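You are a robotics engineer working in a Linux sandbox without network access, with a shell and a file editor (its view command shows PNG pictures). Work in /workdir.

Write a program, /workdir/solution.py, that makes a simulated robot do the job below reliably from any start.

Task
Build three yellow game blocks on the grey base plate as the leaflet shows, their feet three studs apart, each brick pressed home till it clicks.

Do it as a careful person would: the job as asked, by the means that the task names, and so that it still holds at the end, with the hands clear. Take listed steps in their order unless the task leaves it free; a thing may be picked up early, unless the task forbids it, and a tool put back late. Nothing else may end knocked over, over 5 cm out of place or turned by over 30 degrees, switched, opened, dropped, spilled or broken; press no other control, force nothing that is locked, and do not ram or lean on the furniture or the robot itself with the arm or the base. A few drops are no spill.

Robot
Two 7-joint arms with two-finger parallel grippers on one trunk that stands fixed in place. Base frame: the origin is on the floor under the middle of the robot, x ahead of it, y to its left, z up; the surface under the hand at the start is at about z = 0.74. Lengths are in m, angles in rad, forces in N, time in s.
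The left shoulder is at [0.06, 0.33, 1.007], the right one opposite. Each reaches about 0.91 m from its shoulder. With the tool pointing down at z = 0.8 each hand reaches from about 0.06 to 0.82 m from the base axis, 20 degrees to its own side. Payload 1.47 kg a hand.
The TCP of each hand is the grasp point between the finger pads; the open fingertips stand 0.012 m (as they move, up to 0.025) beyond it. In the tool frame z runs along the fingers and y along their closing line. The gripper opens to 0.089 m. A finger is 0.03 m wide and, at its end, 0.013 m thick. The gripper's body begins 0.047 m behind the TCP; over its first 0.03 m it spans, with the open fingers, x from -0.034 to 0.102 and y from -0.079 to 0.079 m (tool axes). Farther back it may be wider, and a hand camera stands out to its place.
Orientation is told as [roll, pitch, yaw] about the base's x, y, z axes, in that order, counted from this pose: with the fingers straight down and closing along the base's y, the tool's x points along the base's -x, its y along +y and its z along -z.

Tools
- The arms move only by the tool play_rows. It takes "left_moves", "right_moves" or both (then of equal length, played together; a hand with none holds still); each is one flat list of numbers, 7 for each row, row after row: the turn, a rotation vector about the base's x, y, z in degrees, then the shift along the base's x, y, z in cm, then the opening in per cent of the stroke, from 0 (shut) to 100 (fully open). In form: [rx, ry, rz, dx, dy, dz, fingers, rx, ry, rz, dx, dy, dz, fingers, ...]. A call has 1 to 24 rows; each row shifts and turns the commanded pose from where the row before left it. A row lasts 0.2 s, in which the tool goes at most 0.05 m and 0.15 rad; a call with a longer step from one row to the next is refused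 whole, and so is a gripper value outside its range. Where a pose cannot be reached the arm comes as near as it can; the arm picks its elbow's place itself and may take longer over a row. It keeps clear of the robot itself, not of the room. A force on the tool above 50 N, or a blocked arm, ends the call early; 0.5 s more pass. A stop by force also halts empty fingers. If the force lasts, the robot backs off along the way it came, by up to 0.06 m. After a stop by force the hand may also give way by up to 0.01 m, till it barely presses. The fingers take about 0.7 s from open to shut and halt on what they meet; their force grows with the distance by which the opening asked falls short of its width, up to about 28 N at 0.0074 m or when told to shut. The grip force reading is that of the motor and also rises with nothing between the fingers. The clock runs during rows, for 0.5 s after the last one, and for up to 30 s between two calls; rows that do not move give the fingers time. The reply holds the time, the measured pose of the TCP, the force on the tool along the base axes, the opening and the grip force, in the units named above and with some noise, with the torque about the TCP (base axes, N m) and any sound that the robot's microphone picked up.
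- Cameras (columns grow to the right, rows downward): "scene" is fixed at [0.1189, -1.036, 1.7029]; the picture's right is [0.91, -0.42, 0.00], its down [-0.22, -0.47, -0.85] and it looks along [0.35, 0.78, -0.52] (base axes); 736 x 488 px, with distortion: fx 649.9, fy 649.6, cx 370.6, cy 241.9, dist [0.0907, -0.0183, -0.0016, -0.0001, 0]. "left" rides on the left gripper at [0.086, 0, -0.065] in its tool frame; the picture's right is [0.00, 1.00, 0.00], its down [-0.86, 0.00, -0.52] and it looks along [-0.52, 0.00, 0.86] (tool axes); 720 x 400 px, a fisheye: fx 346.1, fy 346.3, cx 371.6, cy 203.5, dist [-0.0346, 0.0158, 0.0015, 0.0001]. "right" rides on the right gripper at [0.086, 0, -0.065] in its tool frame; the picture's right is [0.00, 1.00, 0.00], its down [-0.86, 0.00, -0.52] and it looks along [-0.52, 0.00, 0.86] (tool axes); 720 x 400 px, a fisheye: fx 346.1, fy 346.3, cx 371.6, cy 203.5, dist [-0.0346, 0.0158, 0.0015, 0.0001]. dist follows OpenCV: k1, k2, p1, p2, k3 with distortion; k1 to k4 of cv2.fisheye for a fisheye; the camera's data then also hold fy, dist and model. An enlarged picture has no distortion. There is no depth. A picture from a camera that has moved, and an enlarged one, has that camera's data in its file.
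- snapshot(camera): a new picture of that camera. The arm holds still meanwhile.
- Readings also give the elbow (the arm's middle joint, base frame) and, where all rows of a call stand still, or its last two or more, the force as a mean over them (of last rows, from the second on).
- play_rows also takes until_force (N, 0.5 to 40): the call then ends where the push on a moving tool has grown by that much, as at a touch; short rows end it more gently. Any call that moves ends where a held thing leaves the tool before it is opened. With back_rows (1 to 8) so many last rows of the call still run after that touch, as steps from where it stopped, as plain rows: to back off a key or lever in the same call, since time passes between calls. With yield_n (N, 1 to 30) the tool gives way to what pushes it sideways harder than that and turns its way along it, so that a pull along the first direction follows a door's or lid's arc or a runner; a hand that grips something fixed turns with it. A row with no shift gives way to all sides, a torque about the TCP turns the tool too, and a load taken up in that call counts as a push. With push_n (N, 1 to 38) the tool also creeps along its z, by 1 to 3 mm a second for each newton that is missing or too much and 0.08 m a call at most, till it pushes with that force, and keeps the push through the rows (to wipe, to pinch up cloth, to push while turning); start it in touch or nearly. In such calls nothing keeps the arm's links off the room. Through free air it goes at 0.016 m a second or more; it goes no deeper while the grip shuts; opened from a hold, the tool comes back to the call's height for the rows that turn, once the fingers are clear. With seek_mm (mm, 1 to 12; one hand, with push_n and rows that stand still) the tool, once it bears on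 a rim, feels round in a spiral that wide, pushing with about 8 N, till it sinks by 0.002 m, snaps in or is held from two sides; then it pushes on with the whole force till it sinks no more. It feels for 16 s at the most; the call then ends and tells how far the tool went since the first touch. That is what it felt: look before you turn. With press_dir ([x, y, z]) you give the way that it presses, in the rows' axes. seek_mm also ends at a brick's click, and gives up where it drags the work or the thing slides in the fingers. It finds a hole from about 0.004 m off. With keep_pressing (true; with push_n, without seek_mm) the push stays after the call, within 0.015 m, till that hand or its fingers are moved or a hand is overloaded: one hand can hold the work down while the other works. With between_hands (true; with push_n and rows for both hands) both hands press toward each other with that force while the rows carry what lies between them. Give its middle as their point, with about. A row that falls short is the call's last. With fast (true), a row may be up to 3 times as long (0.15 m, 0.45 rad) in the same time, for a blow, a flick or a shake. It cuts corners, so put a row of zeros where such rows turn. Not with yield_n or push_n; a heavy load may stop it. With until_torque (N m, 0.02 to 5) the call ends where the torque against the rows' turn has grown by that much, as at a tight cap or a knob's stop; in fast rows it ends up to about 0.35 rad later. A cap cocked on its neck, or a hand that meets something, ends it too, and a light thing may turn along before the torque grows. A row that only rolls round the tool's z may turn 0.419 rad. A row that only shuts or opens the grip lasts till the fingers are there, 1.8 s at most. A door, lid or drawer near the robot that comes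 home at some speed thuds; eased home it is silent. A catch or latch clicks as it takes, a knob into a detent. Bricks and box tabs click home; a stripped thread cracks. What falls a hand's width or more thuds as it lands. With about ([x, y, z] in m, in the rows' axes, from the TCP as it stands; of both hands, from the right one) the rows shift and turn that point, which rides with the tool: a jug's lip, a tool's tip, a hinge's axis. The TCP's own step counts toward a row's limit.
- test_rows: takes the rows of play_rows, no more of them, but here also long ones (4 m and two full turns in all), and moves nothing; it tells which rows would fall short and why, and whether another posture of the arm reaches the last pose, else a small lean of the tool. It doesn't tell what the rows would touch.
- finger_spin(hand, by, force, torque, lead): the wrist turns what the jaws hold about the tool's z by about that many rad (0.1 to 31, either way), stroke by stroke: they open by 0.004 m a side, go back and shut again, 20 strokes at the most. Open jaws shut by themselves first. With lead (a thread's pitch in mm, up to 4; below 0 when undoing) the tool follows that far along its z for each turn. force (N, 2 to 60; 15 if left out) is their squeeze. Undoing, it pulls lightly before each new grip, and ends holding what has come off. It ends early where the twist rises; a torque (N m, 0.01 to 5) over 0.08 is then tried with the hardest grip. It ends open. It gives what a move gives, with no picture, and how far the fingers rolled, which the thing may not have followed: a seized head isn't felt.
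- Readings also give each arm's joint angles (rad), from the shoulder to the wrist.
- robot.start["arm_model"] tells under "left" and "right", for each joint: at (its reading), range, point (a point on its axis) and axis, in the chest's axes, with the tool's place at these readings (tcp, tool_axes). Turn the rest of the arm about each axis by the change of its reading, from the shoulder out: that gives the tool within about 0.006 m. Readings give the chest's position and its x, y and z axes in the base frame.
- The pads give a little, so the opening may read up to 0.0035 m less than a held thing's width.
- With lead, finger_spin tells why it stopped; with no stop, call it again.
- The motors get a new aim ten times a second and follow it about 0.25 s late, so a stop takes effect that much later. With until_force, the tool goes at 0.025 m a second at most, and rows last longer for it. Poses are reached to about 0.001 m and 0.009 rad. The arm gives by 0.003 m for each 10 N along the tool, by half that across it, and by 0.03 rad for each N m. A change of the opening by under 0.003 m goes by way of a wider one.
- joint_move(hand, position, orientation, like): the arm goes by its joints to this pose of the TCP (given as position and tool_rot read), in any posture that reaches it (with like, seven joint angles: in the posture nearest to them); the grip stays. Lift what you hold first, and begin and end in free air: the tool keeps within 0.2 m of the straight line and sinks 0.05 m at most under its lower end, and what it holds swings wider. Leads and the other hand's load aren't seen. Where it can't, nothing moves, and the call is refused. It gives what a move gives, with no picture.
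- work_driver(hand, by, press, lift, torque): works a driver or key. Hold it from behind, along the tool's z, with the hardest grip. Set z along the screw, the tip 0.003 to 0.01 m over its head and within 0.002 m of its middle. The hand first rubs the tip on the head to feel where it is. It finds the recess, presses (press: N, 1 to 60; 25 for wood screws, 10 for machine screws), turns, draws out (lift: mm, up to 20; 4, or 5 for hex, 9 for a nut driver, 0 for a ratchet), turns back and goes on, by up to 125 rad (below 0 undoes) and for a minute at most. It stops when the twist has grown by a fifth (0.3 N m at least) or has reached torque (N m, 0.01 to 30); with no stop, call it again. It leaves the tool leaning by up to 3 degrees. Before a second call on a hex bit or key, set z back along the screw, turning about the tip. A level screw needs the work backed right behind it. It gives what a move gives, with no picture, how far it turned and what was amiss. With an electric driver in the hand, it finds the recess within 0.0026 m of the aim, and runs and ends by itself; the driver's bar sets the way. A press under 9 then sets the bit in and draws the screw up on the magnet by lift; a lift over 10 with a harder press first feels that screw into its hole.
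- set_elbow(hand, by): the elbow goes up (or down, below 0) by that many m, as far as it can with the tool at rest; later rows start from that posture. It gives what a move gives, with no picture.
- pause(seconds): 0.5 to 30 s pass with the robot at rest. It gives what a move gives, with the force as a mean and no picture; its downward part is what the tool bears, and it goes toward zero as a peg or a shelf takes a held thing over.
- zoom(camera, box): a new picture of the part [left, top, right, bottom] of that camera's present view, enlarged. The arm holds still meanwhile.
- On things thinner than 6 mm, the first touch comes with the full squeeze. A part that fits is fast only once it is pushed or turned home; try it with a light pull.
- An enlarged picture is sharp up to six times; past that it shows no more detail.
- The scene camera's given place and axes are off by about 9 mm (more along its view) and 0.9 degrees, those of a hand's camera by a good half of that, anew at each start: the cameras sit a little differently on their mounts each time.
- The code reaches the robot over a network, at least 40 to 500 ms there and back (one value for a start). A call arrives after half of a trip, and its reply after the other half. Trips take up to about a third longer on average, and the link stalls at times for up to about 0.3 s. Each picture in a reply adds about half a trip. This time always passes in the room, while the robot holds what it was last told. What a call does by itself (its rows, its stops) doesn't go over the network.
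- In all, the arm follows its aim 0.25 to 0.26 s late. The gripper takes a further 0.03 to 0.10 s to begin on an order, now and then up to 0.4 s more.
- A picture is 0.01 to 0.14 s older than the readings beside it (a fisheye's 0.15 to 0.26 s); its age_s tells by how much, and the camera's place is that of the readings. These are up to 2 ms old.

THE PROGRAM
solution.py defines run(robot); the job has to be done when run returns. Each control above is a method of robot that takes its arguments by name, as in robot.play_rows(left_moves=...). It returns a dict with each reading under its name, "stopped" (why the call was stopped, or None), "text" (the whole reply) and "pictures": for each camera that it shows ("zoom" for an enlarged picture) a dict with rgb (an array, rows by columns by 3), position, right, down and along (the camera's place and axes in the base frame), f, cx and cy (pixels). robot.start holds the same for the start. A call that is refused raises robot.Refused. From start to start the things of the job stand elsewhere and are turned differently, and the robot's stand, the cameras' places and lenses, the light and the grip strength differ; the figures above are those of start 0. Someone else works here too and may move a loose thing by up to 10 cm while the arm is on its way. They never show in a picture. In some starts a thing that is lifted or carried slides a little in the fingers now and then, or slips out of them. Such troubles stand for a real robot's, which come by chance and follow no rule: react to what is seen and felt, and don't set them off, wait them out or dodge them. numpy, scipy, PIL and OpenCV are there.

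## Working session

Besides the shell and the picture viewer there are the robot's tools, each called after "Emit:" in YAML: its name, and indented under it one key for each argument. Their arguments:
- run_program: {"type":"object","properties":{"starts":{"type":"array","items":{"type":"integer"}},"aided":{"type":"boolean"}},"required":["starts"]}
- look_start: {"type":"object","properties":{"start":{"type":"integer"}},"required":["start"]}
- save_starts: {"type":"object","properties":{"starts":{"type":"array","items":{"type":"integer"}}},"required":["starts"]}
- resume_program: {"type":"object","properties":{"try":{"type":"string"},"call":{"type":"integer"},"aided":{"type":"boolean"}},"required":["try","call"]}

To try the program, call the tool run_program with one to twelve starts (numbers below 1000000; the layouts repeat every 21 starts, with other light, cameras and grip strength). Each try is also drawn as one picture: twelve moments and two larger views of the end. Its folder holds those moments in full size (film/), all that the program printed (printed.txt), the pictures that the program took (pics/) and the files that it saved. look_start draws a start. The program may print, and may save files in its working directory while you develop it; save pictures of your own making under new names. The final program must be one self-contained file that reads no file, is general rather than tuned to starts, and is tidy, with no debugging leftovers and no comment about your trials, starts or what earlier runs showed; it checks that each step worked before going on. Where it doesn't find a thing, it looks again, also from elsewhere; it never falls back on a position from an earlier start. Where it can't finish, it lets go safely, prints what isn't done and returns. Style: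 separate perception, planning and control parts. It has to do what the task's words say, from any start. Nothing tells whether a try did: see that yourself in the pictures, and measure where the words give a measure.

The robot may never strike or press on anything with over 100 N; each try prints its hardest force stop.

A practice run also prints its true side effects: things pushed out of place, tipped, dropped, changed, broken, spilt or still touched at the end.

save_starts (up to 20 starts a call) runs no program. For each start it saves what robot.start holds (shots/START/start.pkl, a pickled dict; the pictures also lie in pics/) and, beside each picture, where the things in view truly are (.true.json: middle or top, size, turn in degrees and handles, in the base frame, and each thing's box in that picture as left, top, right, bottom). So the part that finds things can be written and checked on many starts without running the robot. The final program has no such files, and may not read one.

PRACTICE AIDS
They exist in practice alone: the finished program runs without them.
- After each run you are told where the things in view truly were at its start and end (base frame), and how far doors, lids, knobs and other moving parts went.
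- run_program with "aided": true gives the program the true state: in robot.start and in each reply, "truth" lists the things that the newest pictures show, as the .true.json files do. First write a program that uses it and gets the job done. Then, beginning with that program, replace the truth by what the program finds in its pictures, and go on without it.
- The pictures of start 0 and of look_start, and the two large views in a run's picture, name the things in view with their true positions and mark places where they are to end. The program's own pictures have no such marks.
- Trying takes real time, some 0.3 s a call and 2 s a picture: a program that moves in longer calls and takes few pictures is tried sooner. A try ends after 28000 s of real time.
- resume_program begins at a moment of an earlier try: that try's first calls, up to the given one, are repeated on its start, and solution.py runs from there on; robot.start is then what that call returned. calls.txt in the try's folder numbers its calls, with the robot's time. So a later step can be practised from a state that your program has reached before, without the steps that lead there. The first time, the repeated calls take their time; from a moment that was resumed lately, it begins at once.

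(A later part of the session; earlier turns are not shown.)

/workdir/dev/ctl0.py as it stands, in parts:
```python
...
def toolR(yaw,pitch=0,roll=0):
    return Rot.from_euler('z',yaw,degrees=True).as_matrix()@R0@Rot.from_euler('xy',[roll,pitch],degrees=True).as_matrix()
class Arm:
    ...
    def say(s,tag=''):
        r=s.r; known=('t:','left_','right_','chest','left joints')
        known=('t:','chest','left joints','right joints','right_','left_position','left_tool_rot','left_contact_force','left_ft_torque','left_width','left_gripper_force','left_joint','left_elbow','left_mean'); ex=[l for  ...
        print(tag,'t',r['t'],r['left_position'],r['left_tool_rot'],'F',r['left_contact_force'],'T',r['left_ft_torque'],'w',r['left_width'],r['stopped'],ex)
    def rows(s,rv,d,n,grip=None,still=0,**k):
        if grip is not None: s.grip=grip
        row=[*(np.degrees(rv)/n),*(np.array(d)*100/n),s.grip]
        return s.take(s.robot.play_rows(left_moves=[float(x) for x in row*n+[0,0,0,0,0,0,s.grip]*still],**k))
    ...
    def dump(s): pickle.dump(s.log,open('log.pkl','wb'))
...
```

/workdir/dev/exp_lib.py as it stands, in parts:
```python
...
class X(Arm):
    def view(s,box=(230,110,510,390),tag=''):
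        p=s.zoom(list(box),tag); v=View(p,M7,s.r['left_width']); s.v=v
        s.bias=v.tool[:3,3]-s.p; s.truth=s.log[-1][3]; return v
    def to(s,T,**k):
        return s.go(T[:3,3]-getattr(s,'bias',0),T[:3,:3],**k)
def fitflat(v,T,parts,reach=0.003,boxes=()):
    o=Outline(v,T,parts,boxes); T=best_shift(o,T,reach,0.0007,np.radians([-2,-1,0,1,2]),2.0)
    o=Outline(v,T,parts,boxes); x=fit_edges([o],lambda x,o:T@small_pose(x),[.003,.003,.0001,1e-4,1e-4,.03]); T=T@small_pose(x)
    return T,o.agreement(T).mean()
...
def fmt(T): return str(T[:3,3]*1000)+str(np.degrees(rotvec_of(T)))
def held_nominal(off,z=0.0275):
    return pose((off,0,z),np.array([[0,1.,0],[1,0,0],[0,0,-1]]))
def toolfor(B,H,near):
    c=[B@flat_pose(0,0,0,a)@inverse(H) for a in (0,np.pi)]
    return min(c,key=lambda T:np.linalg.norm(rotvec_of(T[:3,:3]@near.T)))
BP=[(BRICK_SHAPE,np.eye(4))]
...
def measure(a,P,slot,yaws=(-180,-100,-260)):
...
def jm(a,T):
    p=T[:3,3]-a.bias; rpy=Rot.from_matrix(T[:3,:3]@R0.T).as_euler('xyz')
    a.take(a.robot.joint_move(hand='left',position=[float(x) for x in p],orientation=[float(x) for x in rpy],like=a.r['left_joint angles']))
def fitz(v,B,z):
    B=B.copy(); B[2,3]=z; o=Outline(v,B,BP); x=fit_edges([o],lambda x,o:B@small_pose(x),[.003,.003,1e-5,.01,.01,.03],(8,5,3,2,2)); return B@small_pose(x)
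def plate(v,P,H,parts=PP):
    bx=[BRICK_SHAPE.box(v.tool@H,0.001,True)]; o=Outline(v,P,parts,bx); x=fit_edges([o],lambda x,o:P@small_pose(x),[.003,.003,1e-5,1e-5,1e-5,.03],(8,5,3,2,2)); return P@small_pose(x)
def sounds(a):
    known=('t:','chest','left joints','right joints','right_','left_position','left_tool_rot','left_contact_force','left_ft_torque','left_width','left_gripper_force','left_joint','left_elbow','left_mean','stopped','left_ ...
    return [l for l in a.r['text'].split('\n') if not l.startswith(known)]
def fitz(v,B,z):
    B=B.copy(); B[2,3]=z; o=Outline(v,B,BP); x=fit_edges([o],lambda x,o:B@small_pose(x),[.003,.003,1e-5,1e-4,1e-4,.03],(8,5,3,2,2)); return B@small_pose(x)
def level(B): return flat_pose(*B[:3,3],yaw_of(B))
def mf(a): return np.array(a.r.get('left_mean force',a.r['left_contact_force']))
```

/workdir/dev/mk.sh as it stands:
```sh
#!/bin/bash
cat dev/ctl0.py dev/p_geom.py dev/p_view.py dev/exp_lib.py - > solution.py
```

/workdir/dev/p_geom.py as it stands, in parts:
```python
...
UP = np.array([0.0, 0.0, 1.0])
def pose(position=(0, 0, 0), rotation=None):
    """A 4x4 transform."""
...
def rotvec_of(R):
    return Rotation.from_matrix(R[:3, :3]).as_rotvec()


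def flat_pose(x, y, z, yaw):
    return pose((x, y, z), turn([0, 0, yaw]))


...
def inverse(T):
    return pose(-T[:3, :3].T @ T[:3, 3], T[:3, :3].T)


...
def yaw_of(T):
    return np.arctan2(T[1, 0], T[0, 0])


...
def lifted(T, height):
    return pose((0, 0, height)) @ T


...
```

```bash
cd /workdir && cat dev/p_geom.py dev/p_view.py dev/util.py; sed -n '/^def run/,$p' solution.py; cat runs/013_start7/calls.txt; cat runs/013_start7/printed.txt
```

```text
"""Build three game blocks from yellow 2x4 bricks on the grey base plate, as the leaflet shows.

The left arm does the work, guided by its hand camera.  The file has five parts: geometry,
perception, planning, control and the job itself.  Lengths are in m and angles in rad.
"""
import itertools

import cv2
import numpy as np
from scipy.spatial.transform import Rotation

# ============================================================================================
# Geometry
# ============================================================================================

PITCH = 0.008
STUD_RADIUS = 0.00234
STUD_HEIGHT = 0.0017
BRICK = np.array([0.0318, 0.0158, 0.0096])
PLATE = np.array([0.1598, 0.0478, 0.0032])
NOMINAL_TABLE_Z = 0.74

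TOOL_DOWN = np.diag([-1.0, 1.0, -1.0])
UP = np.array([0.0, 0.0, 1.0])


def pose(position=(0, 0, 0), rotation=None):
    """A 4x4 transform."""
    T = np.eye(4)
    T[:3, 3] = position
    if rotation is not None:
        T[:3, :3] = rotation
    return T


def turn(rotvec):
    return Rotation.from_rotvec(rotvec).as_matrix()


def rotvec_of(R):
    return Rotation.from_matrix(R[:3, :3]).as_rotvec()


def flat_pose(x, y, z, yaw):
    return pose((x, y, z), turn([0, 0, yaw]))


def small_pose(v):
    """The transform of a shift v[:3] and a rotation vector v[3:]."""
    return pose(v[:3], turn(v[3:]))


def inverse(T):
    return pose(-T[:3, :3].T @ T[:3, 3], T[:3, :3].T)


def apply(T, points):
    return np.asarray(points) @ T[:3, :3].T + T[:3, 3]


def yaw_of(T):
    return np.arctan2(T[1, 0], T[0, 0])


def wrap(angle, period=2 * np.pi):
    return (angle + period / 2) % period - period / 2


def lifted(T, height):
    return pose((0, 0, height)) @ T


def fingertip_reach(width):
    """How far the fingertips stand beyond the TCP at an opening; they swing on links."""
    return 0.055 * np.sqrt(1 - ((width - 0.018) / 0.11) ** 2) - 0.030


class Box:
    """A cuboid given by two opposite corners in a frame."""

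    def __init__(self, low, high, frame=None):
        low, high = np.asarray(low, float), np.asarray(high, float)
        self.half = np.abs(high - low) / 2
        self.frame = (np.eye(4) if frame is None else frame) @ pose((low + high) / 2)

    def moved(self, T):
        return Box(-self.half, self.half, T @ self.frame)

    def corners(self):
        return apply(self.frame, np.array(list(itertools.product((-1, 1), repeat=3))) * self.half)

    def distance(self, points):
        """Signed distance of points from the surface."""
        q = np.abs(apply(inverse(self.frame), points)) - self.half
        return np.linalg.norm(np.maximum(q, 0), axis=-1) + np.minimum(q.max(axis=-1), 0)

    def hides(self, eye, points):
        """Which points lie behind the box as seen from eye."""
        back = inverse(self.frame)
        origin = apply(back, eye)
        ray = apply(back, points) - origin
        ray = np.where(np.abs(ray) < 1e-9, 1e-9, ray)
        a, b = (-self.half - origin) / ray, (self.half - origin) / ray
        enter, leave = np.minimum(a, b).max(axis=-1), np.maximum(a, b).min(axis=-1)
        return (enter < leave) & (enter < 1) & (leave > 0)


class Shape:
    """A studded part, origin in the middle of its underside, with points on its edges.

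    Each point has the edge's tangent and the normals of the two faces that meet there.
    """

    def __init__(self, size, columns, rows, spacing, per_stud):
        self.size = size
        parts = []
        centre, half = UP * size[2] / 2, size / 2
        for axis in range(3):
            i, j = (axis + 1) % 3, (axis + 2) % 3
            count = max(1, int(size[axis] / spacing))
            for si, sj in itertools.product((-1, 1), repeat=2):
                tangent, n1, n2 = np.eye(3)[axis], si * np.eye(3)[i], sj * np.eye(3)[j]
                for s in ((np.arange(count) + 0.5) / count - 0.5) * (size[axis] - 0.001):
                    parts.append((centre + (n1 + n2) * half + s * tangent, tangent, n1, n2, 0))
        self.studs = np.array([((c - (columns - 1) / 2) * PITCH, (r - (rows - 1) / 2) * PITCH, size[2])
                               for c in range(columns) for r in range(rows)])
        for stud in self.studs:
            for a in (np.arange(per_stud) + 0.5) * 2 * np.pi / per_stud:
                out = np.array([np.cos(a), np.sin(a), 0])
                rim = stud + STUD_RADIUS * out
                parts.append((rim + UP * STUD_HEIGHT, np.cross(UP, out), UP, UP, 1))
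        self.points, self.tangents, self.normal1, self.normal2, on_stud = map(np.array, zip(*parts))
        self.on_stud = on_stud.astype(bool)

    def box(self, T, grow=0.0, studs=False):
        x, y, z = self.size
        return Box((-x / 2 - grow, -y / 2 - grow, -grow),
                   (x / 2 + grow, y / 2 + grow, z + grow + studs * STUD_HEIGHT), T)


BRICK_SHAPE = Shape(BRICK, 4, 2, 0.001, 20)
PLATE_SHAPE = Shape(PLATE, 20, 6, 0.002, 12)


# ============================================================================================
# Perception
# ============================================================================================

_TILT = np.arcsin(0.5176)
NOMINAL_MOUNT = pose((0.086, 0, -0.0647), np.array([[0, -np.cos(_TILT), -np.sin(_TILT)],
                                                    [1, 0, 0],
                                                    [0, -np.sin(_TILT), np.cos(_TILT)]]))


class View:
    """A picture of the hand camera, with the tool's pose and opening when it was taken."""

    def __init__(self, picture, mount, width):
        axes = np.array([picture["right"], picture["down"], picture["along"]]).T
        u, _, vt = np.linalg.svd(axes)
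        self.tool = pose(picture["position"], u @ vt) @ inverse(NOMINAL_MOUNT)
        self.mount = mount
        self.width = width
        self.focal = np.array([picture["f"], picture.get("fy", picture["f"])])
        self.centre = np.array([picture["cx"], picture["cy"]])
        self.fisheye = np.array(picture["dist"]) if picture.get("model") == "fisheye" else None
        self.rgb = cv2.GaussianBlur(np.asarray(picture["rgb"], np.float32), (0, 0), 0.8)
        self.log = np.log(self.rgb + 12)
        self._orientation = {}

    @property
    def camera(self):
        return self.tool @ self.mount

    @property
    def eye(self):
        return self.camera[:3, 3]

    def project(self, points):
        q = apply(inverse(self.camera), points)
        if self.fisheye is None:
            xy = q[..., :2] / np.maximum(q[..., 2:], 1e-4)
        else:
            r = np.linalg.norm(q[..., :2], axis=-1, keepdims=True) + 1e-12
            theta = np.arctan2(r, q[..., 2:])
            xy = q[..., :2] / r * theta * np.polyval([*self.fisheye[::-1], 1], theta ** 2)
        return xy * self.focal + self.centre

    def inside(self, uv, margin=2):
        h, w = self.rgb.shape[:2]
        ok = (uv > margin).all(axis=-1) & (uv < (w - 1 - margin, h - 1 - margin)).all(axis=-1)
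        if self.fisheye is not None:
            ok &= np.linalg.norm((uv - self.centre) / self.focal, axis=-1) < 0.98
        return ok

    def sample(self, image, uv):
        """Bilinear values of image at the pixels uv (any shape)."""
        flat = np.asarray(uv, np.float32).reshape(-1, 2)
        count = len(flat)
        flat = np.resize(flat, (count // 1024 + 1, 1024, 2)) if count else np.zeros((1, 1, 2), np.float32)
        out = cv2.remap(image, flat, None, cv2.INTER_LINEAR, borderMode=cv2.BORDER_REPLICATE)
        return out.reshape(-1, *image.shape[2:])[:count].reshape(*uv.shape[:-1], *image.shape[2:])

    def orientation(self, blur):
        """The local direction of edges as (cos, sin) of twice the angle, whatever their contrast."""
        if blur not in self._orientation:
            gx = cv2.Sobel(self.log, cv2.CV_32F, 1, 0, scale=1 / 8)
            gy = cv2.Sobel(self.log, cv2.CV_32F, 0, 1, scale=1 / 8)
            xx, yy, xy = (gx * gx).sum(axis=2), (gy * gy).sum(axis=2), (gx * gy).sum(axis=2)
            field = np.dstack([xx - yy, 2 * xy]) / (xx + yy + 0.03 ** 2)[..., None]
            self._orientation[blur] = cv2.GaussianBlur(field, (0, 0), blur)
        return self._orientation[blur]

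    def finger_boxes(self, grow=-0.0008):
        gap, tip = self.width / 2, fingertip_reach(self.width)
        boxes = []
        for side in (-1, 1):
            boxes.append(Box((-0.016 - grow, side * (gap - grow), tip + grow),
                             (0.016 + grow, side * (gap + 0.015), tip - 0.045), self.tool))
            boxes.append(Box((-0.019, side * (gap - grow), tip - 0.035),
                             (0.019, side * (gap + 0.035), -0.07), self.tool))
        return boxes

    def shows(self, points, boxes=(), margin=2):
        """Which points are in the picture and hidden neither by the fingers nor by the boxes."""
        ok = self.inside(self.project(points), margin)
        for box in (*self.finger_boxes(), *boxes):
            ok &= ~box.hides(self.eye, points)
        return ok


class Outline:
    """The edge points of some parts that a view should show, in the frame of their owner."""

    def __init__(self, view, owner, parts, boxes=()):
        solids = [shape.box(owner @ T, grow=-0.0001) for shape, T in parts]
        points, tangents, on_stud, part_of = [], [], [], []
        for k, (shape, T) in enumerate(parts):
            world = owner @ T
            sight = apply(inverse(world), view.eye) - shape.points
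            sight /= np.linalg.norm(sight, axis=1, keepdims=True)
            ok = np.maximum((sight * shape.normal1).sum(1), (sight * shape.normal2).sum(1)) > 0.15
            others = [s.box(owner @ t, grow=0.0003, studs=True) for s, t in parts if t[2, 3] > T[2, 3] + 0.001]
            ok[ok] = view.shows(apply(world, shape.points[ok]), [*solids, *others, *boxes], margin=6)
            points.append(apply(T, shape.points[ok]))
            tangents.append(shape.tangents[ok] @ T[:3, :3].T)
            on_stud.append(shape.on_stud[ok])
            part_of.append(np.full(ok.sum(), k))
        self.view = view
        self.points, self.tangents = np.concatenate(points), np.concatenate(tangents)
        self.on_stud, self.part_of = np.concatenate(on_stud), np.concatenate(part_of)

    def pixels(self, owner):
        """The points' pixels and the edges' normals there."""
        uv = self.view.project(apply(owner, self.points))
        along = self.view.project(apply(owner, self.points + 1e-4 * self.tangents)) - uv
        along /= np.linalg.norm(along, axis=1, keepdims=True) + 1e-12
        return uv, along[:, ::-1] * (1, -1)

    def agreement(self, owner, blur=0.7):
        """Per point, how well the picture's edge direction agrees with the model's (-1 to 1)."""
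        uv, n = self.pixels(owner)
        doubled = np.stack([n[:, 0] ** 2 - n[:, 1] ** 2, 2 * n[:, 0] * n[:, 1]], axis=1)
        return (self.view.sample(self.view.orientation(blur), uv) * doubled).sum(axis=1)

    def scores(self, owner, candidates, blur, limit=400):
        """The mean agreement for many poses near owner."""
        pick = np.unique(np.linspace(0, len(self.points) - 1, limit).astype(int))
        n = self.pixels(owner)[1][pick]
        doubled = np.stack([n[:, 0] ** 2 - n[:, 1] ** 2, 2 * n[:, 0] * n[:, 1]], axis=1)
        world = np.einsum("kij,nj->kni", candidates[:, :3, :3], self.points[pick]) + candidates[:, None, :3, 3]
        return (self.view.sample(self.view.orientation(blur), self.view.project(world)) * doubled).sum(2).mean(1)

    def match(self, owner, reach):
        """Find the picture's edge across each point, within reach pixels."""
        uv, n = self.pixels(owner)
        steps = np.arange(-reach - 1.5, reach + 1.6, 0.5)
        line = uv[:, None] + steps[None, :, None] * n[:, None]
        along = (n[:, ::-1] * (1, -1))[:, None]
        profile = sum(self.view.sample(self.view.log, line + s * along) for s in (-1, 0, 1)) / 3
        slope = np.linalg.norm(profile[:, 2:] - profile[:, :-2], axis=2)
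        left, mid, right = slope[:, :-2], slope[:, 1:-1], slope[:, 2:]
        steps = steps[2:-2]
        merit = ((mid >= left) & (mid > right)) * mid / (mid + 0.05) * np.exp(-(steps / reach) ** 2)
        best = (np.arange(len(uv)), merit.argmax(axis=1))
        bend = np.minimum(left[best] - 2 * mid[best] + right[best], -1e-9)
        offset = steps[best[1]] + 0.25 * np.clip((left[best] - right[best]) / bend, -1, 1)
        self.normals, self.found = n, uv + offset[:, None] * n
        self.weights = (merit[best] > 0) * mid[best] ** 2 / (mid[best] ** 2 + 0.03 ** 2)

    def errors(self, owner):
        return ((self.view.project(apply(owner, self.points)) - self.found) * self.normals).sum(axis=1)


def fit_edges(outlines, place, spread, reaches=(5, 3, 2, 2)):
    """Fit parameters, a priori zero with the given spread, so that outlines lie on the pictures' edges.

    place(parameters, outline) gives the pose of an outline's owner.
    """
    spread = np.asarray(spread, float)
    x = np.zeros(len(spread))

    def errors(v):
        return np.concatenate([o.errors(place(v, o)) for o in outlines])

    for reach in reaches:
        for o in outlines:
            o.match(place(x, o), reach)
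        weights = np.concatenate([o.weights for o in outlines])
        e = errors(x)
        J = np.stack([(errors(x + d) - e) / 1e-5 for d in 1e-5 * np.eye(len(x))], axis=1) * spread
        step = np.zeros(len(x))
        for _ in range(6):
            w = 0.25 * weights / (1 + ((e + J @ step) / (0.3 * reach)) ** 2)
            step = -np.linalg.solve(J.T @ (J * w[:, None]) + np.eye(len(x)), J.T @ (w * e) + x / spread)
        x = x + step * spread
    return x


def best_shift(outline, owner, reach, step, yaws, blur):
    """The best of a grid of shifts and turns of owner in its own plane."""
    grid = np.arange(-reach, reach + step / 2, step)
    shifts = np.array([(x, y, 0) for x in grid for y in grid])
    best, best_score = owner, -np.inf
    for yaw in yaws:
        turned = owner @ flat_pose(0, 0, 0, yaw)
        candidates = np.repeat(turned[None], len(shifts), axis=0)
        candidates[:, :3, 3] = apply(owner, shifts)
        scores = outline.scores(turned, candidates, blur)
        if scores.max() > best_score:
            best, best_score = candidates[scores.argmax()], scores.max()
    return best
import numpy as np, cv2, json, pickle
def project(pic, P):
    P=np.asarray(P,float); R=np.array([pic['right'],pic['down'],pic['along']]); q=(P-np.array(pic['position']))@R.T
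    x=q[...,0]/q[...,2]; y=q[...,1]/q[...,2]
    m=pic.get('model'); fy=pic.get('fy',pic['f'])
    if m=='fisheye':
        r=np.hypot(q[...,0],q[...,1])+1e-12; th=np.arctan2(r,q[...,2]); k=pic['dist']; t2=th*th
        d=th*(1+k[0]*t2+k[1]*t2**2+k[2]*t2**3+k[3]*t2**4); x=q[...,0]/r*d; y=q[...,1]/r*d
    elif m=='radial':
        k1,k2,p1,p2,k3=pic['dist']; r2=x*x+y*y; s=1+k1*r2+k2*r2*r2+k3*r2**3
        x,y=x*s+2*p1*x*y+p2*(r2+2*x*x), y*s+p1*(r2+2*y*y)+2*p2*x*y
        x=np.where((q[...,2]>0)&(r2<1.2),x,1e3)
    return np.stack([pic['f']*x+pic['cx'],fy*y+pic['cy']],-1)
def top(pic,z,x0,x1,y0,y1,res):
    X,Y=np.meshgrid(np.arange(x1,x0,-res),np.arange(y1,y0,-res),indexing='ij')
    uv=project(pic,np.stack([X,Y,np.full_like(X,z)],-1)).astype(np.float32)
    return cv2.remap(pic['rgb'],uv[...,0],uv[...,1],cv2.INTER_LINEAR)
def loadpic(path):
    d=json.load(open(path.replace('.png','.json'))); d['rgb']=cv2.imread(path)[...,::-1].copy(); return d
def save(name,rgb): cv2.imwrite(name,np.ascontiguousarray(rgb[...,::-1]))
def montage(ims,cols):
    h=max(i.shape[0] for i in ims); w=max(i.shape[1] for i in ims); rows=(len(ims)+cols-1)//cols
    M=np.zeros((rows*h,cols*w,3),np.uint8)
    for k,i in enumerate(ims): M[(k//cols)*h:(k//cols)*h+i.shape[0],(k%cols)*w:(k%cols)*w+i.shape[1]]=i
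    return M
def run(robot):
    a=X(robot); a.grip=50
    a.rows(np.zeros(3),[0,0,0.0015],1,still=2)
    a.rows(np.zeros(3),[0,0,0],1,grip=0); a.rows(np.zeros(3),[0,0,0],2); v=a.view()
    B=fitz(v,level(v.tool@held_nominal(0)),0.7398); H=inverse(v.tool)@B; print('H',fmt(inverse(held_nominal(0))@H))
    P=flat_pose(0.5349,0.3313,0.7398,np.radians(91.4)); slot=flat_pose(-0.056,0.008,0.0032,np.pi)
    a.rows(np.zeros(3),[0,0,0.03],3); T=P@slot@inverse(H); a.to(lifted(T,0.03)); a.to(lifted(T,0.005),still=2)
    v=a.view(); P=plate(v,P,H)
    for k in range(10):
        T=P@slot@inverse(H); jm(a,lifted(T,0.004))
        a.rows(np.zeros(3),[0,0,-0.0024],1,still=3,yield_n=30)
        v=a.view(); P=plate(v,P,H); B=fitz(v,v.tool@H,(v.tool@H)[2,3]); e=inverse(P@slot)@B
        print('try',k,fmt(e),'pred',fmt(inverse(P@slot)@v.tool@H),mf(a))
        if np.abs(e[:2,3]).max()<0.00022 and abs(yaw_of(e))<0.005: break
    z0=a.p.copy()
    for i in range(7):
        a.rows(np.zeros(3),[-0.0007,0.0001,-0.0018],1,still=4,yield_n=30); v=a.view(); B=fitz(v,v.tool@H,(v.tool@H)[2,3]); P=plate(v,P,H)
        print('   ',np.round((a.p-z0)*1000,1),mf(a),sounds(a),fmt(inverse(P@slot)@B),fmt(inverse(H)@inverse(v.tool)@B))
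    a.dump()
1 3.0 s play_rows
2 6.0 s play_rows
3 9.0 s play_rows
4 9.1 s zoom
5 11.8 s play_rows
6 13.4 s play_rows
7 13.5 s zoom
8 15.1 s play_rows
9 16.3 s play_rows
10 17.8 s play_rows
11 18.8 s play_rows
12 18.9 s zoom
13 20.3 s play_rows
14 23.1 s play_rows
15 24.3 s play_rows
16 24.4 s zoom
17 25.4 s joint_move
18 26.8 s play_rows
19 26.9 s zoom
20 28.6 s play_rows
21 28.8 s zoom
22 30.6 s play_rows
23 30.7 s zoom
24 32.4 s play_rows
25 32.5 s zoom
26 34.3 s play_rows
27 34.4 s zoom
28 36.2 s play_rows
29 36.3 s zoom
30 38.0 s play_rows
31 38.1 s zoom
32 39.9 s play_rows
33 40.0 s zoom
H [-0.04 -0.54 -0.7 ][-0.4  -0.   -0.28]
try 0 [ 0.02 -0.11  1.45][0.03 0.21 0.1 ] pred [ 0.06 -0.11  1.45][ 0.03  0.21 -0.01] [ 0.19 -0.1   0.66]
    [-0.1  0.  -0.1] [-0.1   0.2   3.54] [] [ 0.01 -0.16  1.27][0.15 0.18 0.18] [-0.03 -0.   -0.  ][-0.    0.    0.18]
    [ 0.   0.  -0.2] [-1.97 -0.24  7.67] [] [ 0.03 -0.16  1.18][0.15 0.19 0.18] [-0.03 -0.   -0.  ][-0.    0.    0.16]
    [-0.1  0.  -0.2] [-1.08  0.18  9.22] [] [ 0.08 -0.01  1.37][0.29 0.19 0.18] [-0.02  0.   -0.  ][-0.    0.    0.18]
    [-0.1  0.  -0.3] [-0.92  0.07 12.37] [] [ 0.06 -0.08  1.22][0.45 0.17 0.16] [-0.01 -0.01 -0.  ][-0.    0.    0.17]
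    [-0.1  0.  -0.5] [-2.95  0.09 16.18] [] [ 0.01 -0.24  0.97][0.49 0.22 0.11] [-0.03 -0.16 -0.  ][-0.   -0.    0.14]
    [ 0.   0.  -0.8] [-1.65 -0.04 17.38] [] [-0.03 -0.38  0.73][0.65 0.22 0.01] [-0.07 -0.33 -0.  ][-0.    0.    0.08]
    [ 0.   0.  -1.5] [-1.31 -0.2  18.99] [] [ 0.01 -1.2  -0.14][ 0.82  0.18 -0.04] [-0.02 -1.24  0.  ][-0.   -0.    0.03]
```

```bash
cd /workdir && dev/mk.sh <<'EOF'
def run(robot):
    a=X(robot); a.grip=0
    P=flat_pose(0.5349,0.3313,0.7398,np.radians(91.4)); slot=flat_pose(-0.056,0.008,0.0032,np.pi)
    a.rows(np.zeros(3),[0.0035,-0.0005,0.0085],3,still=2,yield_n=30); a.say('relaxed')
    a.rows(np.zeros(3),[0,0,0],1,grip=50); a.say('open')
    a.rows(np.zeros(3),[0,0,0.02],2,still=1); a.view()
    P=measure(a,P,slot)
    T=lifted(pose((P@slot)[:3,3],toolR(np.degrees(yaw_of(P))-270)),0.0113+0.0243)
    a.to(lifted(T,0.02),grip=0); a.to(lifted(T,0.004),still=2); a.view(); jm(a,lifted(T,0.004))
    a.rows(np.zeros(3),[0,0,-0.0024],1,still=3,yield_n=30); a.say('hover')
    z0=a.p.copy()
    for i in range(13):
        a.rows(np.zeros(3),[-0.0007,0.0001,-0.0018],1,still=3,yield_n=30)
        print('   ',np.round((a.p-z0)*1000,1),mf(a),sounds(a),a.r['stopped'])
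        if a.r['stopped']: break
    a.view()
    a.rows(np.zeros(3),np.array([0.0007,-0.0001,0.0018])*(i+1),4); a.rows(np.zeros(3),[0,0,0.02],1)
    P=measure(a,P,slot)
    a.dump()
EOF
```

```text
(no output)
```

Emit:
resume_program:
  try: "013_start7"
  call: 28
  aided: true

```text
start 7: the program ran to its end; ended at 84 s after 34 calls; force stops 1, the hardest at 50 N; side effects: none; picture: runs/014_start7/film.png
truly, at the start (base frame, m): grey base plate middle [0.536, 0.332, 0.742], turned 91.0 degrees; yellow two-by-four brick middle [0.599, 0.202, 0.746], turned -159.0 degrees; yellow two-by-four brick middle [0.6, 0.357, 0.746], turned 77.0 degrees; yellow two-by-four brick middle [0.659, 0.389, 0.746], turned -117.0 degrees; yellow two-by-four brick middle [0.742, 0.534, 0.746], turned 20.0 degrees; yellow two-by-four brick middle [0.679, 0.476, 0.746], turned -176.0 degrees; yellow two-by-four brick middle [0.455, 0.15, 0.746], turned -77.0 degrees; yellow two-by-four brick middle [0.447, 0.267, 0.746], turned -18.0 degrees; yellow two-by-four brick middle [0.493, 0.471, 0.746], turned 11.0 degrees; yellow two-by-four brick middle [0.667, 0.264, 0.746], turned -42.0 degrees; yellow two-by-four brick middle [0.515, 0.522, 0.746], turned -41.0 degrees; yellow two-by-four brick middle [0.762, 0.467, 0.746], turned -28.0 degrees; yellow two-by-four brick middle [0.693, 0.15, 0.746], turned -67.0 degrees; yellow two-by-four brick middle [0.599, 0.281, 0.746], turned 165.0 degrees; yellow two-by-four brick middle [0.678, 0.314, 0.746], turned 88.0 degrees; yellow two-by-four brick middle [0.736, 0.299, 0.746], turned 43.0 degrees
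truly, at the end (base frame, m): grey base plate middle [0.536, 0.331, 0.742], turned 92.0 degrees; yellow two-by-four brick middle [0.599, 0.202, 0.746], turned -159.0 degrees; yellow two-by-four brick middle [0.6, 0.357, 0.746], turned 77.0 degrees; yellow two-by-four brick middle [0.659, 0.389, 0.746], turned -117.0 degrees; yellow two-by-four brick middle [0.742, 0.534, 0.746], turned 20.0 degrees; yellow two-by-four brick middle [0.455, 0.15, 0.746], turned -77.0 degrees; yellow two-by-four brick middle [0.447, 0.267, 0.746], turned -18.0 degrees; yellow two-by-four brick middle [0.493, 0.471, 0.746], turned 11.0 degrees; yellow two-by-four brick middle [0.667, 0.264, 0.746], turned -42.0 degrees; yellow two-by-four brick middle [0.515, 0.522, 0.746], turned -41.0 degrees; yellow two-by-four brick middle [0.762, 0.467, 0.746], turned -28.0 degrees; yellow two-by-four brick middle [0.693, 0.15, 0.746], turned -67.0 degrees; yellow two-by-four brick middle [0.53, 0.275, 0.749], turned 92.0 degrees; yellow two-by-four brick middle [0.678, 0.314, 0.746], turned 88.0 degrees; yellow two-by-four brick middle [0.736, 0.299, 0.746], turned 43.0 degrees; pin cap middle [0.56, 0.082, 0.752], turned 90.0 degrees
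relaxed t 37.7 [0.5297, 0.2751, 0.7724] [-0.002, 0.012, -3.11] F [-0.1, 1.0, 2.4] T [0.05, 0.01, 0.05] w 0.032 None []
open t 38.7 [0.5295, 0.275, 0.7719] [-0.005, 0.004, -3.11] F [-0.2, -0.4, -0.1] T [0.02, 0.01, 0.0] w 0.0446 None []
measured rel [-0.12 -0.1   1.19][-0.22  0.41  0.02] [0.76, 0.8, 0.84] P [535.12 331.28 739.98][ 0.2  -0.15 91.55]
[([0.536, 0.331, 0.742], [0.74, 0.745]), ([0.53, 0.275, 0.75], [0.744, 0.756]), ([0.56, 0.082, 0.752], [0.746, 0.758])]
hover t 57.7 [0.529, 0.2751, 0.7808] [0.0, 0.003, -3.115] F [0.4, 0.4, 0.2] T [0.02, 0.02, -0.02] w 0.0002 None []
    [-0.1  0.1 -0.9] [0.41 0.16 2.5 ] [] None
    [-0.1  0.1 -1. ] [-0.04 -0.32  5.56] [] None
    [-0.2  0.1 -1. ] [ 0.11 -0.26  8.8 ] [] None
    [-0.3  0.1 -1. ] [ 0.57 -0.44 10.24] [] None
    [-0.3  0.1 -1.1] [-1.39 -0.19 14.48] [] None
    [-0.3  0.1 -1.1] [-1.88  0.09 17.6 ] [] None
    [-0.3  0.2 -1.2] [-1.76 -0.2  21.15] [] None
    [-0.3  0.2 -1.3] [-1.51 -0.44 22.3 ] [] None
    [-0.3  0.2 -1.4] [-2.6  -0.05 26.3 ] [] None
    [-0.7  0.7 -2.1] [-3.43 -0.3  31.81] ['heard: click', 'stops so far: 1, the hardest at 50 N'] stopped in row 3 (left hand): the force on the tool passed its limit at 50 N (the readings are from after the stop); the commanded pose is now the measured one
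measured rel [-0.05  0.05  0.02][-0.02  0.21  0.23] [0.79, 0.8, 0.77] P [535.24 330.99 739.98][ 0.06 -0.04 91.48]
[([0.536, 0.331, 0.742], [0.74, 0.745]), ([0.53, 0.275, 0.749], [0.743, 0.754]), ([0.56, 0.082, 0.752], [0.746, 0.758])]
```

```bash
cd /workdir
tail -5 runs/014_start7/calls.txt; cat >> dev/exp_lib.py <<'EOF'
def outward(p):
    d=np.array([p[0]-0.06,p[1]-0.33,0]); return d/np.linalg.norm(d)
def trial(a,P,c,yaw,slot,off,dyaw=0,near=-270):
    H=held_nominal(0); B=flat_pose(*c,0.7398,np.radians(yaw))
    T=toolfor(B,H,toolR(-180)); a.to(lifted(T,0.06),grip=50); a.to(lifted(T,0.025),still=3); v=a.view()
    B,q=fitflat(v,B,BP); T=toolfor(B,H,a.R); a.to(T,step=0.01)
    a.rows(np.zeros(3),[0,0,0],1,grip=0); a.rows(np.zeros(3),[0,0,0],1); v=a.view()
    B=fitz(v,level(v.tool@H),0.7398); H=inverse(v.tool)@B
    a.rows(np.zeros(3),[0,0,0.04],3)
    S=min([slot@flat_pose(0,0,0,k) for k in (0,np.pi)],key=lambda S:np.linalg.norm(rotvec_of((P@S@inverse(H))[:3,:3]@toolR(near).T)))
    G=S@flat_pose(*off,0,dyaw); T=P@G@inverse(H); a.to(lifted(T,0.04)); a.to(lifted(T,0.005),still=2)
    v=a.view(); P=plate(v,P,H); fix=np.zeros(3)
    for k in range(8):
        T=pose(fix)@P@G@inverse(H); jm(a,lifted(T,0.0045))
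        a.rows(np.zeros(3),[0,0,-0.0024],1,still=3,yield_n=30)
        v=a.view(); P=plate(v,P,H); B=fitz(v,v.tool@H,(v.tool@H)[2,3]); e=inverse(P@G)@B
        if np.abs(e[:2,3]).max()<0.00015 and abs(yaw_of(e))<0.005: break
        fix[:2]-=0.4*(B-P@G)[:2,3]
    print('aligned after',k,fmt(inverse(P@S)@B),mf(a))
    z0=a.p.copy(); step=-0.0007*outward(a.p)-0.0018*UP
    for i in range(6):
        a.rows(np.zeros(3),step,1,still=3,yield_n=30); v=a.view(); B=fitz(v,v.tool@H,(v.tool@H)[2,3]); P=plate(v,P,H)
        print('   ',np.round((a.p-z0)*1000,1),mf(a),sounds(a),fmt(inverse(P@S)@B))
        if mf(a)[2]>11: break
    a.rows(np.zeros(3),-step*i,2,still=1,yield_n=30); a.rows(np.zeros(3),[0,0,0],1,grip=50); a.rows(np.zeros(3),[0,0,0.02],2,still=1)
    R=a.R.copy(); P=measure(a,P,S,(-180,-260))
    T=lifted(pose((P@S)[:3,3],level(T)[:3,:3]@np.diag([1.,-1,-1])),0.0113+0.0243)
    a.to(lifted(T,0.02),grip=0); a.to(lifted(T,0.004),still=2); a.view(); jm(a,lifted(T,0.002))
    a.rows(np.zeros(3),[0,0,0],10,push_n=38,press_dir=[float(x) for x in step/np.linalg.norm(step)]); a.say('press')
    a.rows(np.zeros(3),[0,0,0],2); a.say('after')
    a.rows(np.zeros(3),-step*20,4); a.say('up')
    return measure(a,P,S,(-180,-260))
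EOF
dev/mk.sh <<'EOF'
def run(robot):
    a=X(robot); a.grip=100; a.rows(np.zeros(3),[0,0,0.02],1,still=2); a.view()
    P=flat_pose(0.53524,0.33099,0.7398,np.radians(91.48))
    for c,yaw,u,off in [((0.599,0.202),-159,-0.016,(0.0004,0)),((0.667,0.264),-42,0.008,(0,0.0004)),((0.447,0.267),-18,0.032,(0.0007,0)),((0.659,0.389),-117,0.056,(0,0.0007))]:
        print('=====',off); P=trial(a,P,c,yaw,flat_pose(u,0,0.0032,np.pi/2),off)
    a.dump()
EOF
```

```text
58 75.6 s zoom
59 78.9 s play_rows
60 79.0 s zoom
61 84.3 s play_rows
62 84.4 s zoom
```

Emit:
resume_program:
  try: "014_start7"
  call: 61
  aided: true

```text
start 7: the program ran to its end; ended at 336 s after 218 calls; force stops 1, the hardest at 50 N; side effects: none; picture: runs/015_start7/film.png
truly, at the start (base frame, m): grey base plate middle [0.536, 0.332, 0.742], turned 91.0 degrees; yellow two-by-four brick middle [0.599, 0.202, 0.746], turned -159.0 degrees; yellow two-by-four brick middle [0.6, 0.357, 0.746], turned 77.0 degrees; yellow two-by-four brick middle [0.659, 0.389, 0.746], turned -117.0 degrees; yellow two-by-four brick middle [0.742, 0.534, 0.746], turned 20.0 degrees; yellow two-by-four brick middle [0.679, 0.476, 0.746], turned -176.0 degrees; yellow two-by-four brick middle [0.455, 0.15, 0.746], turned -77.0 degrees; yellow two-by-four brick middle [0.447, 0.267, 0.746], turned -18.0 degrees; yellow two-by-four brick middle [0.493, 0.471, 0.746], turned 11.0 degrees; yellow two-by-four brick middle [0.667, 0.264, 0.746], turned -42.0 degrees; yellow two-by-four brick middle [0.515, 0.522, 0.746], turned -41.0 degrees; yellow two-by-four brick middle [0.762, 0.467, 0.746], turned -28.0 degrees; yellow two-by-four brick middle [0.693, 0.15, 0.746], turned -67.0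 degrees; yellow two-by-four brick middle [0.599, 0.281, 0.746], turned 165.0 degrees; yellow two-by-four brick middle [0.678, 0.314, 0.746], turned 88.0 degrees; yellow two-by-four brick middle [0.736, 0.299, 0.746], turned 43.0 degrees
truly, at the end (base frame, m): grey base plate middle [0.533, 0.331, 0.742], turned 92.0 degrees; yellow two-by-four brick middle [0.533, 0.314, 0.751], turned -179.0 degrees; yellow two-by-four brick middle [0.6, 0.357, 0.746], turned 77.0 degrees; yellow two-by-four brick middle [0.532, 0.386, 0.75], turned -178.0 degrees; yellow two-by-four brick middle [0.742, 0.534, 0.746], turned 20.0 degrees; yellow two-by-four brick middle [0.679, 0.476, 0.746], turned -176.0 degrees; yellow two-by-four brick middle [0.455, 0.15, 0.746], turned -77.0 degrees; yellow two-by-four brick middle [0.532, 0.363, 0.749], turned -178.0 degrees; yellow two-by-four brick middle [0.493, 0.471, 0.746], turned 11.0 degrees; yellow two-by-four brick middle [0.533, 0.339, 0.749], turned -178.0 degrees; yellow two-by-four brick middle [0.515, 0.522, 0.746], turned -41.0 degrees; yellow two-by-four brick middle [0.762, 0.467, 0.746], turned -28.0 degrees; yellow two-by-four brick middle [0.693, 0.15, 0.746], turned -67.0 degrees; yellow two-by-four brick middle [0.527, 0.275, 0.749], turned 92.0 degrees; yellow two-by-four brick middle [0.678, 0.314, 0.746], turned 88.0 degrees; yellow two-by-four brick middle [0.736, 0.299, 0.746], turned 43.0 degrees
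he hardest at 50 N']
after t 273.6 [0.5339, 0.3632, 0.7781] [-0.03, -0.005, 1.592] F [-6.2, -1.0, 42.4] T [-0.03, 0.14, 0.02] w 0.0 None ['stops so far: 1, the hardest at 50 N']
up t 275.0 [0.5383, 0.3638, 0.79] [-0.002, 0.002, 1.593] F [-0.1, -0.6, 0.4] T [-0.05, 0.02, 0.02] w 0.0 None ['stops so far: 1, the hardest at 50 N']
measured rel [-0.   -0.18 -0.11][-1.38  0.04 -0.07] [0.75, 0.82] P [532.89 331.12 739.88][-0.08  0.06 91.69]
[([0.534, 0.331, 0.742], [0.74, 0.745]), ([0.534, 0.314, 0.751], [0.745, 0.756]), ([0.533, 0.363, 0.749], [0.743, 0.754]), ([0.534, 0.339, 0.749], [0.743, 0.754]), ([0.527, 0.275, 0.749], [0.743, 0.754]), ([0.56, 0.082, 0.752], [0.746, 0.758])]
===== (0, 0.0007)
aligned after 2 [0.04 0.74 2.26][-0.06 -0.04 -0.04] [-0.33 -0.13  0.08]
    [ 0.  0. -1.] [ 0.8  -0.22  2.38] ['stops so far: 1, the hardest at 50 N'] [-0.05  0.82  1.59][-0.08  0.06 -0.01]
    [ 0.  0. -1.] [-0.77 -0.71  5.55] ['stops so far: 1, the hardest at 50 N'] [-0.07  0.79  1.54][-0.11  0.   -0.03]
    [ 0.  0. -1.] [-0.39 -1.22  8.9 ] ['stops so far: 1, the hardest at 50 N'] [-0.08  0.77  1.49][-0.15  0.08 -0.1 ]
    [-0.1 -0.1 -1.2] [-0.21 -0.21 11.74] ['stops so far: 1, the hardest at 50 N'] [-0.16  0.64  1.34][-0.24  0.33 -0.47]
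measured rel [-0.12  0.89  1.58][-1.16  0.1  -0.05] [0.76, 0.83] P [532.43 331.25 739.97][-0.08 -0.07 91.77]
[([0.533, 0.331, 0.742], [0.74, 0.745]), ([0.533, 0.315, 0.751], [0.745, 0.756]), ([0.532, 0.386, 0.75], [0.745, 0.756]), ([0.532, 0.363, 0.749], [0.743, 0.754]), ([0.533, 0.339, 0.749], [0.743, 0.754]), ([0.527, 0.275, 0.749], [0.743, 0.754]), ([0.495, -0.305, 0.757], [0.754, 0.76])]
press t 326.3 [0.5306, 0.388, 0.7795] [-0.029, -0.007, 1.595] F [-6.9, -0.2, 43.5] T [-0.11, 0.2, -0.06] w 0.0 None ['stops so far: 1, the hardest at 50 N']
after t 327.3 [0.5306, 0.388, 0.7795] [-0.029, -0.007, 1.595] F [-7.3, -0.8, 42.0] T [-0.14, 0.22, 0.02] w 0.0 None ['stops so far: 1, the hardest at 50 N']
up t 328.7 [0.5366, 0.3881, 0.7901] [0.002, 0.0, 1.595] F [-0.2, 0.4, -0.5] T [0.0, 0.01, -0.05] w 0.0 None ['stops so far: 1, the hardest at 50 N']
measured rel [-0.01  0.94  1.61][-0.91 -0.05  0.02] [0.8, 0.84] P [532.35 331.16 739.56][ 0.16  0.07 91.72]
[([0.533, 0.331, 0.742], [0.74, 0.745]), ([0.533, 0.314, 0.751], [0.745, 0.756]), ([0.532, 0.386, 0.75], [0.745, 0.756]), ([0.532, 0.363, 0.749], [0.743, 0.754]), ([0.533, 0.339, 0.749], [0.743, 0.754]), ([0.527, 0.275, 0.749], [0.743, 0.754]), ([0.495, -0.305, 0.757], [0.754, 0.76])]
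```

```bash
cd /workdir && cat runs/015_start7/printed.txt | cut -c1-260
```

```text
===== (0.0004, 0)
aligned after 7 [0.41 0.22 2.28][ 0.12 -0.12 -0.05] [-0.03 -0.12 -0.09]
    [-0.4  0.  -0.6] [-0.24 -0.43  2.52] [] [0.92 0.08 1.48][ 0.12  0.03 -0.03]
    [-0.5  0.  -0.7] [-1.37 -0.29  6.01] [] [0.91 0.06 1.44][ 0.08  0.13 -0.  ]
    [-0.5  0.  -0.7] [-1.05 -0.35  9.26] [] [0.91 0.29 1.71][ 0.1   0.16 -0.05]
    [-0.4  0.  -0.7] [-2.91 -0.2  13.67] [] [0.9  0.25 1.64][ 0.07  0.17 -0.03]
measured rel [ 1.09 -0.01  1.34][-0.43 -1.28  0.15] [0.63, 0.73] P [534.17 331.09 739.88][ 0.27  0.04 91.53]
[([0.535, 0.331, 0.742], [0.74, 0.745]), ([0.535, 0.315, 0.75], [0.745, 0.756]), ([0.529, 0.275, 0.749], [0.743, 0.754]), ([0.56, 0.082, 0.752], [0.746, 0.758])]
press t 141.8 [0.5353, 0.3153, 0.7799] [-0.028, 0.0, 1.597] F [-5.7, -0.5, 42.4] T [-0.01, 0.18, 0.05] w 0.0 None []
after t 142.8 [0.5353, 0.3153, 0.7799] [-0.028, 0.0, 1.597] F [-6.8, -0.7, 42.3] T [-0.04, 0.17, -0.02] w 0.0 None []
up t 144.3 [0.5412, 0.3151, 0.79] [-0.002, 0.0, 1.597] F [0.6, -0.4, -0.2] T [0.02, 0.01, 0.01] w 0.0 None []
measured rel [0.68 0.13 1.61][-0.8   0.28  0.11] [0.79, 0.82] P [534.7  331.48 739.72][ 0.12 -0.01 91.49]
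[([0.536, 0.332, 0.742], [0.74, 0.745]), ([0.535, 0.315, 0.75], [0.745, 0.756]), ([0.529, 0.275, 0.749], [0.743, 0.754]), ([0.56, 0.082, 0.752], [0.746, 0.758])]
===== (0, 0.0004)
aligned after 2 [0.03 0.4  2.33][-0.04  0.24 -0.28] [-0.2  -0.05 -0.22]
    [-0.5  0.1 -0.6] [ 0.96 -0.02  2.57] [] [0.05 0.43 1.57][-0.06  0.3  -0.27]
    [-0.5  0.1 -0.6] [-0.21 -0.76  6.13] [] [0.05 0.5  1.64][-0.12  0.27 -0.21]
    [-0.5  0.1 -0.6] [-0.37 -0.78  9.23] [] [0.05 0.53 1.69][-0.15  0.36 -0.25]
    [-0.5  0.1 -0.8] [-2.02 -0.82 13.45] [] [-0.03  0.63  1.69][-0.16  0.41 -0.52]
measured rel [-0.13 -0.01  1.24][-2.18  0.33  0.06] [0.71, 0.81] P [533.8  330.95 739.87][-0.02  0.12 91.53]
[([0.535, 0.331, 0.742], [0.74, 0.745]), ([0.534, 0.314, 0.751], [0.745, 0.756]), ([0.535, 0.339, 0.75], [0.745, 0.756]), ([0.528, 0.275, 0.749], [0.743, 0.754]), ([0.56, 0.082, 0.752], [0.746, 0.758])]
press t 198.9 [0.5348, 0.3389, 0.779] [-0.017, 0.0, 1.601] F [-0.6, -0.5, 1.0] T [-0.03, 0.03, 0.0] w 0.0 stopped in row 5 (left hand): the force on the tool passed its limit at 50 N (the readings are from after the stop); the commanded pose is now the measure
after t 199.9 [0.5348, 0.3397, 0.7789] [-0.019, 0.0, 1.6] F [-0.1, -1.1, 2.7] T [-0.03, 0.03, -0.01] w 0.0 None ['stops so far: 1, the hardest at 50 N']
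up t 201.4 [0.5499, 0.3398, 0.8147] [-0.017, 0.0, 1.6] F [0.7, -0.2, 0.5] T [0.01, 0.0, -0.01] w 0.0 None ['stops so far: 1, the hardest at 50 N']
measured rel [-0.06 -0.12  0.03][-0.59  0.    0.02] [0.82, 0.82] P [534.47 331.15 739.88][ 0.01 -0.03 91.47]
[([0.535, 0.331, 0.742], [0.74, 0.745]), ([0.535, 0.314, 0.751], [0.745, 0.756]), ([0.535, 0.339, 0.749], [0.743, 0.754]), ([0.529, 0.275, 0.749], [0.743, 0.754]), ([0.56, 0.082, 0.752], [0.746, 0.758])]
===== (0.0007, 0)
aligned after 7 [ 0.36 -0.53  1.96][ 0.12 -0.09 -0.02] [-0.12 -0.1   0.22]
    [-0.5  0.  -0.6] [-0.97 -0.18  2.96] ['stops so far: 1, the hardest at 50 N'] [ 0.01 -0.22  1.14][ 0.14 -0.06 -0.1 ]
    [-0.5  0.  -0.6] [-1.   -0.24  5.96] ['stops so far: 1, the hardest at 50 N'] [-0.   -0.25  1.05][ 0.13  0.03 -0.11]
    [-0.5  0.  -0.7] [-0.09 -0.57  6.89] ['stops so far: 1, the hardest at 50 N'] [ 0.   -0.31  0.97][ 0.12  0.16 -0.11]
    [-0.5 -0.1 -0.7] [-1.8   0.51 10.93] ['stops so far: 1, the hardest at 50 N'] [ 0.   -0.31  0.91][ 0.02  0.21 -0.11]
    [-0.5 -0.1 -0.8] [-2.66 -0.03 14.4 ] ['stops so far: 1, the hardest at 50 N'] [ 0.01 -0.07  1.17][ 0.05  0.34 -0.09]
measured rel [ 0.04 -0.16  1.28][-0.52  0.12  0.16] [0.78, 0.84] P [533.89 331.33 739.59][ 0.24  0.03 91.42]
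[([0.535, 0.332, 0.742], [0.74, 0.745]), ([0.535, 0.315, 0.751], [0.745, 0.756]), ([0.534, 0.364, 0.75], [0.744, 0.756]), ([0.535, 0.34, 0.749], [0.743, 0.754]), ([0.528, 0.275, 0.749], [0.743, 0.754]), ([0.56, 0.082, 0.752], [0.746, 0.758])]
press t 272.6 [0.5339, 0.3631, 0.7781] [-0.03, -0.005, 1.592] F [-6.6, -1.2, 43.0] T [-0.05, 0.11, 0.02] w 0.0 None ['heard: click', 'stops so far: 1, the hardest at 50 N']
after t 273.6 [0.5339, 0.3632, 0.7781] [-0.03, -0.005, 1.592] F [-6.2, -1.0, 42.4] T [-0.03, 0.14, 0.02] w 0.0 None ['stops so far: 1, the hardest at 50 N']
up t 275.0 [0.5383, 0.3638, 0.79] [-0.002, 0.002, 1.593] F [-0.1, -0.6, 0.4] T [-0.05, 0.02, 0.02] w 0.0 None ['stops so far: 1, the hardest at 50 N']
measured rel [-0.   -0.18 -0.11][-1.38  0.04 -0.07] [0.75, 0.82] P [532.89 331.12 739.88][-0.08  0.06 91.69]
[([0.534, 0.331, 0.742], [0.74, 0.745]), ([0.534, 0.314, 0.751], [0.745, 0.756]), ([0.533, 0.363, 0.749], [0.743, 0.754]), ([0.534, 0.339, 0.749], [0.743, 0.754]), ([0.527, 0.275, 0.749], [0.743, 0.754]), ([0.56, 0.082, 0.752], [0.746, 0.758])]
===== (0, 0.0007)
aligned after 2 [0.04 0.74 2.26][-0.06 -0.04 -0.04] [-0.33 -0.13  0.08]
    [ 0.  0. -1.] [ 0.8  -0.22  2.38] ['stops so far: 1, the hardest at 50 N'] [-0.05  0.82  1.59][-0.08  0.06 -0.01]
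    [ 0.  0. -1.] [-0.77 -0.71  5.55] ['stops so far: 1, the hardest at 50 N'] [-0.07  0.79  1.54][-0.11  0.   -0.03]
    [ 0.  0. -1.] [-0.39 -1.22  8.9 ] ['stops so far: 1, the hardest at 50 N'] [-0.08  0.77  1.49][-0.15  0.08 -0.1 ]
    [-0.1 -0.1 -1.2] [-0.21 -0.21 11.74] ['stops so far: 1, the hardest at 50 N'] [-0.16  0.64  1.34][-0.24  0.33 -0.47]
measured rel [-0.12  0.89  1.58][-1.16  0.1  -0.05] [0.76, 0.83] P [532.43 331.25 739.97][-0.08 -0.07 91.77]
[([0.533, 0.331, 0.742], [0.74, 0.745]), ([0.533, 0.315, 0.751], [0.745, 0.756]), ([0.532, 0.386, 0.75], [0.745, 0.756]), ([0.532, 0.363, 0.749], [0.743, 0.754]), ([0.533, 0.339, 0.749], [0.743, 0.754]), ([0.527, 0.275, 0.749], [0.743, 0.754]), ([0.495, -0.305
press t 326.3 [0.5306, 0.388, 0.7795] [-0.029, -0.007, 1.595] F [-6.9, -0.2, 43.5] T [-0.11, 0.2, -0.06] w 0.0 None ['stops so far: 1, the hardest at 50 N']
after t 327.3 [0.5306, 0.388, 0.7795] [-0.029, -0.007, 1.595] F [-7.3, -0.8, 42.0] T [-0.14, 0.22, 0.02] w 0.0 None ['stops so far: 1, the hardest at 50 N']
up t 328.7 [0.5366, 0.3881, 0.7901] [0.002, 0.0, 1.595] F [-0.2, 0.4, -0.5] T [0.0, 0.01, -0.05] w 0.0 None ['stops so far: 1, the hardest at 50 N']
measured rel [-0.01  0.94  1.61][-0.91 -0.05  0.02] [0.8, 0.84] P [532.35 331.16 739.56][ 0.16  0.07 91.72]
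[([0.533, 0.331, 0.742], [0.74, 0.745]), ([0.533, 0.314, 0.751], [0.745, 0.756]), ([0.532, 0.386, 0.75], [0.745, 0.756]), ([0.532, 0.363, 0.749], [0.743, 0.754]), ([0.533, 0.339, 0.749], [0.743, 0.754]), ([0.527, 0.275, 0.749], [0.743, 0.754]), ([0.495, -0.305
```

```bash
cd /workdir
grep press runs/015_start7/printed.txt; python3 - <<'EOF'
import json,glob
d=json.load(open('shots/3/pics/000_scene.true.json'))
print(type(d)); 
for t in (d if isinstance(d,list) else d.get('things',d)):
    if 'brick' not in str(t.get('name','')): print(t)
EOF
ls shots/3/pics
```

```text
press t 141.8 [0.5353, 0.3153, 0.7799] [-0.028, 0.0, 1.597] F [-5.7, -0.5, 42.4] T [-0.01, 0.18, 0.05] w 0.0 None []
press t 198.9 [0.5348, 0.3389, 0.779] [-0.017, 0.0, 1.601] F [-0.6, -0.5, 1.0] T [-0.03, 0.03, 0.0] w 0.0 stopped in row 5 (left hand): the force on the tool passed its limit at 50 N (the readings are from after the stop); the commanded pose is now the measured one ['heard: click', 'stops so far: 1, the hardest at 50 N', 'stopped in row 5 (left hand): the force on the tool passed its limit at 50 N (the readings are from after the stop); the commanded pose is now the measured one']
press t 272.6 [0.5339, 0.3631, 0.7781] [-0.03, -0.005, 1.592] F [-6.6, -1.2, 43.0] T [-0.05, 0.11, 0.02] w 0.0 None ['heard: click', 'stops so far: 1, the hardest at 50 N']
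press t 326.3 [0.5306, 0.388, 0.7795] [-0.029, -0.007, 1.595] F [-6.9, -0.2, 43.5] T [-0.11, 0.2, -0.06] w 0.0 None ['stops so far: 1, the hardest at 50 N']
<class 'dict'>
{'name': 'grey base plate', 'centre': [0.566, 0.284, 0.742], 'size': [0.16, 0.048, 0.005], 'yaw': 94.0, 'tilt': 0, 'foot_top_z': [0.74, 0.745], 'box': [332, 298, 380, 376]}
000_left.json
000_left.png
000_left.true.json
000_right.json
000_right.png
000_right.true.json
000_scene.json
000_scene.png
000_scene.true.json
```

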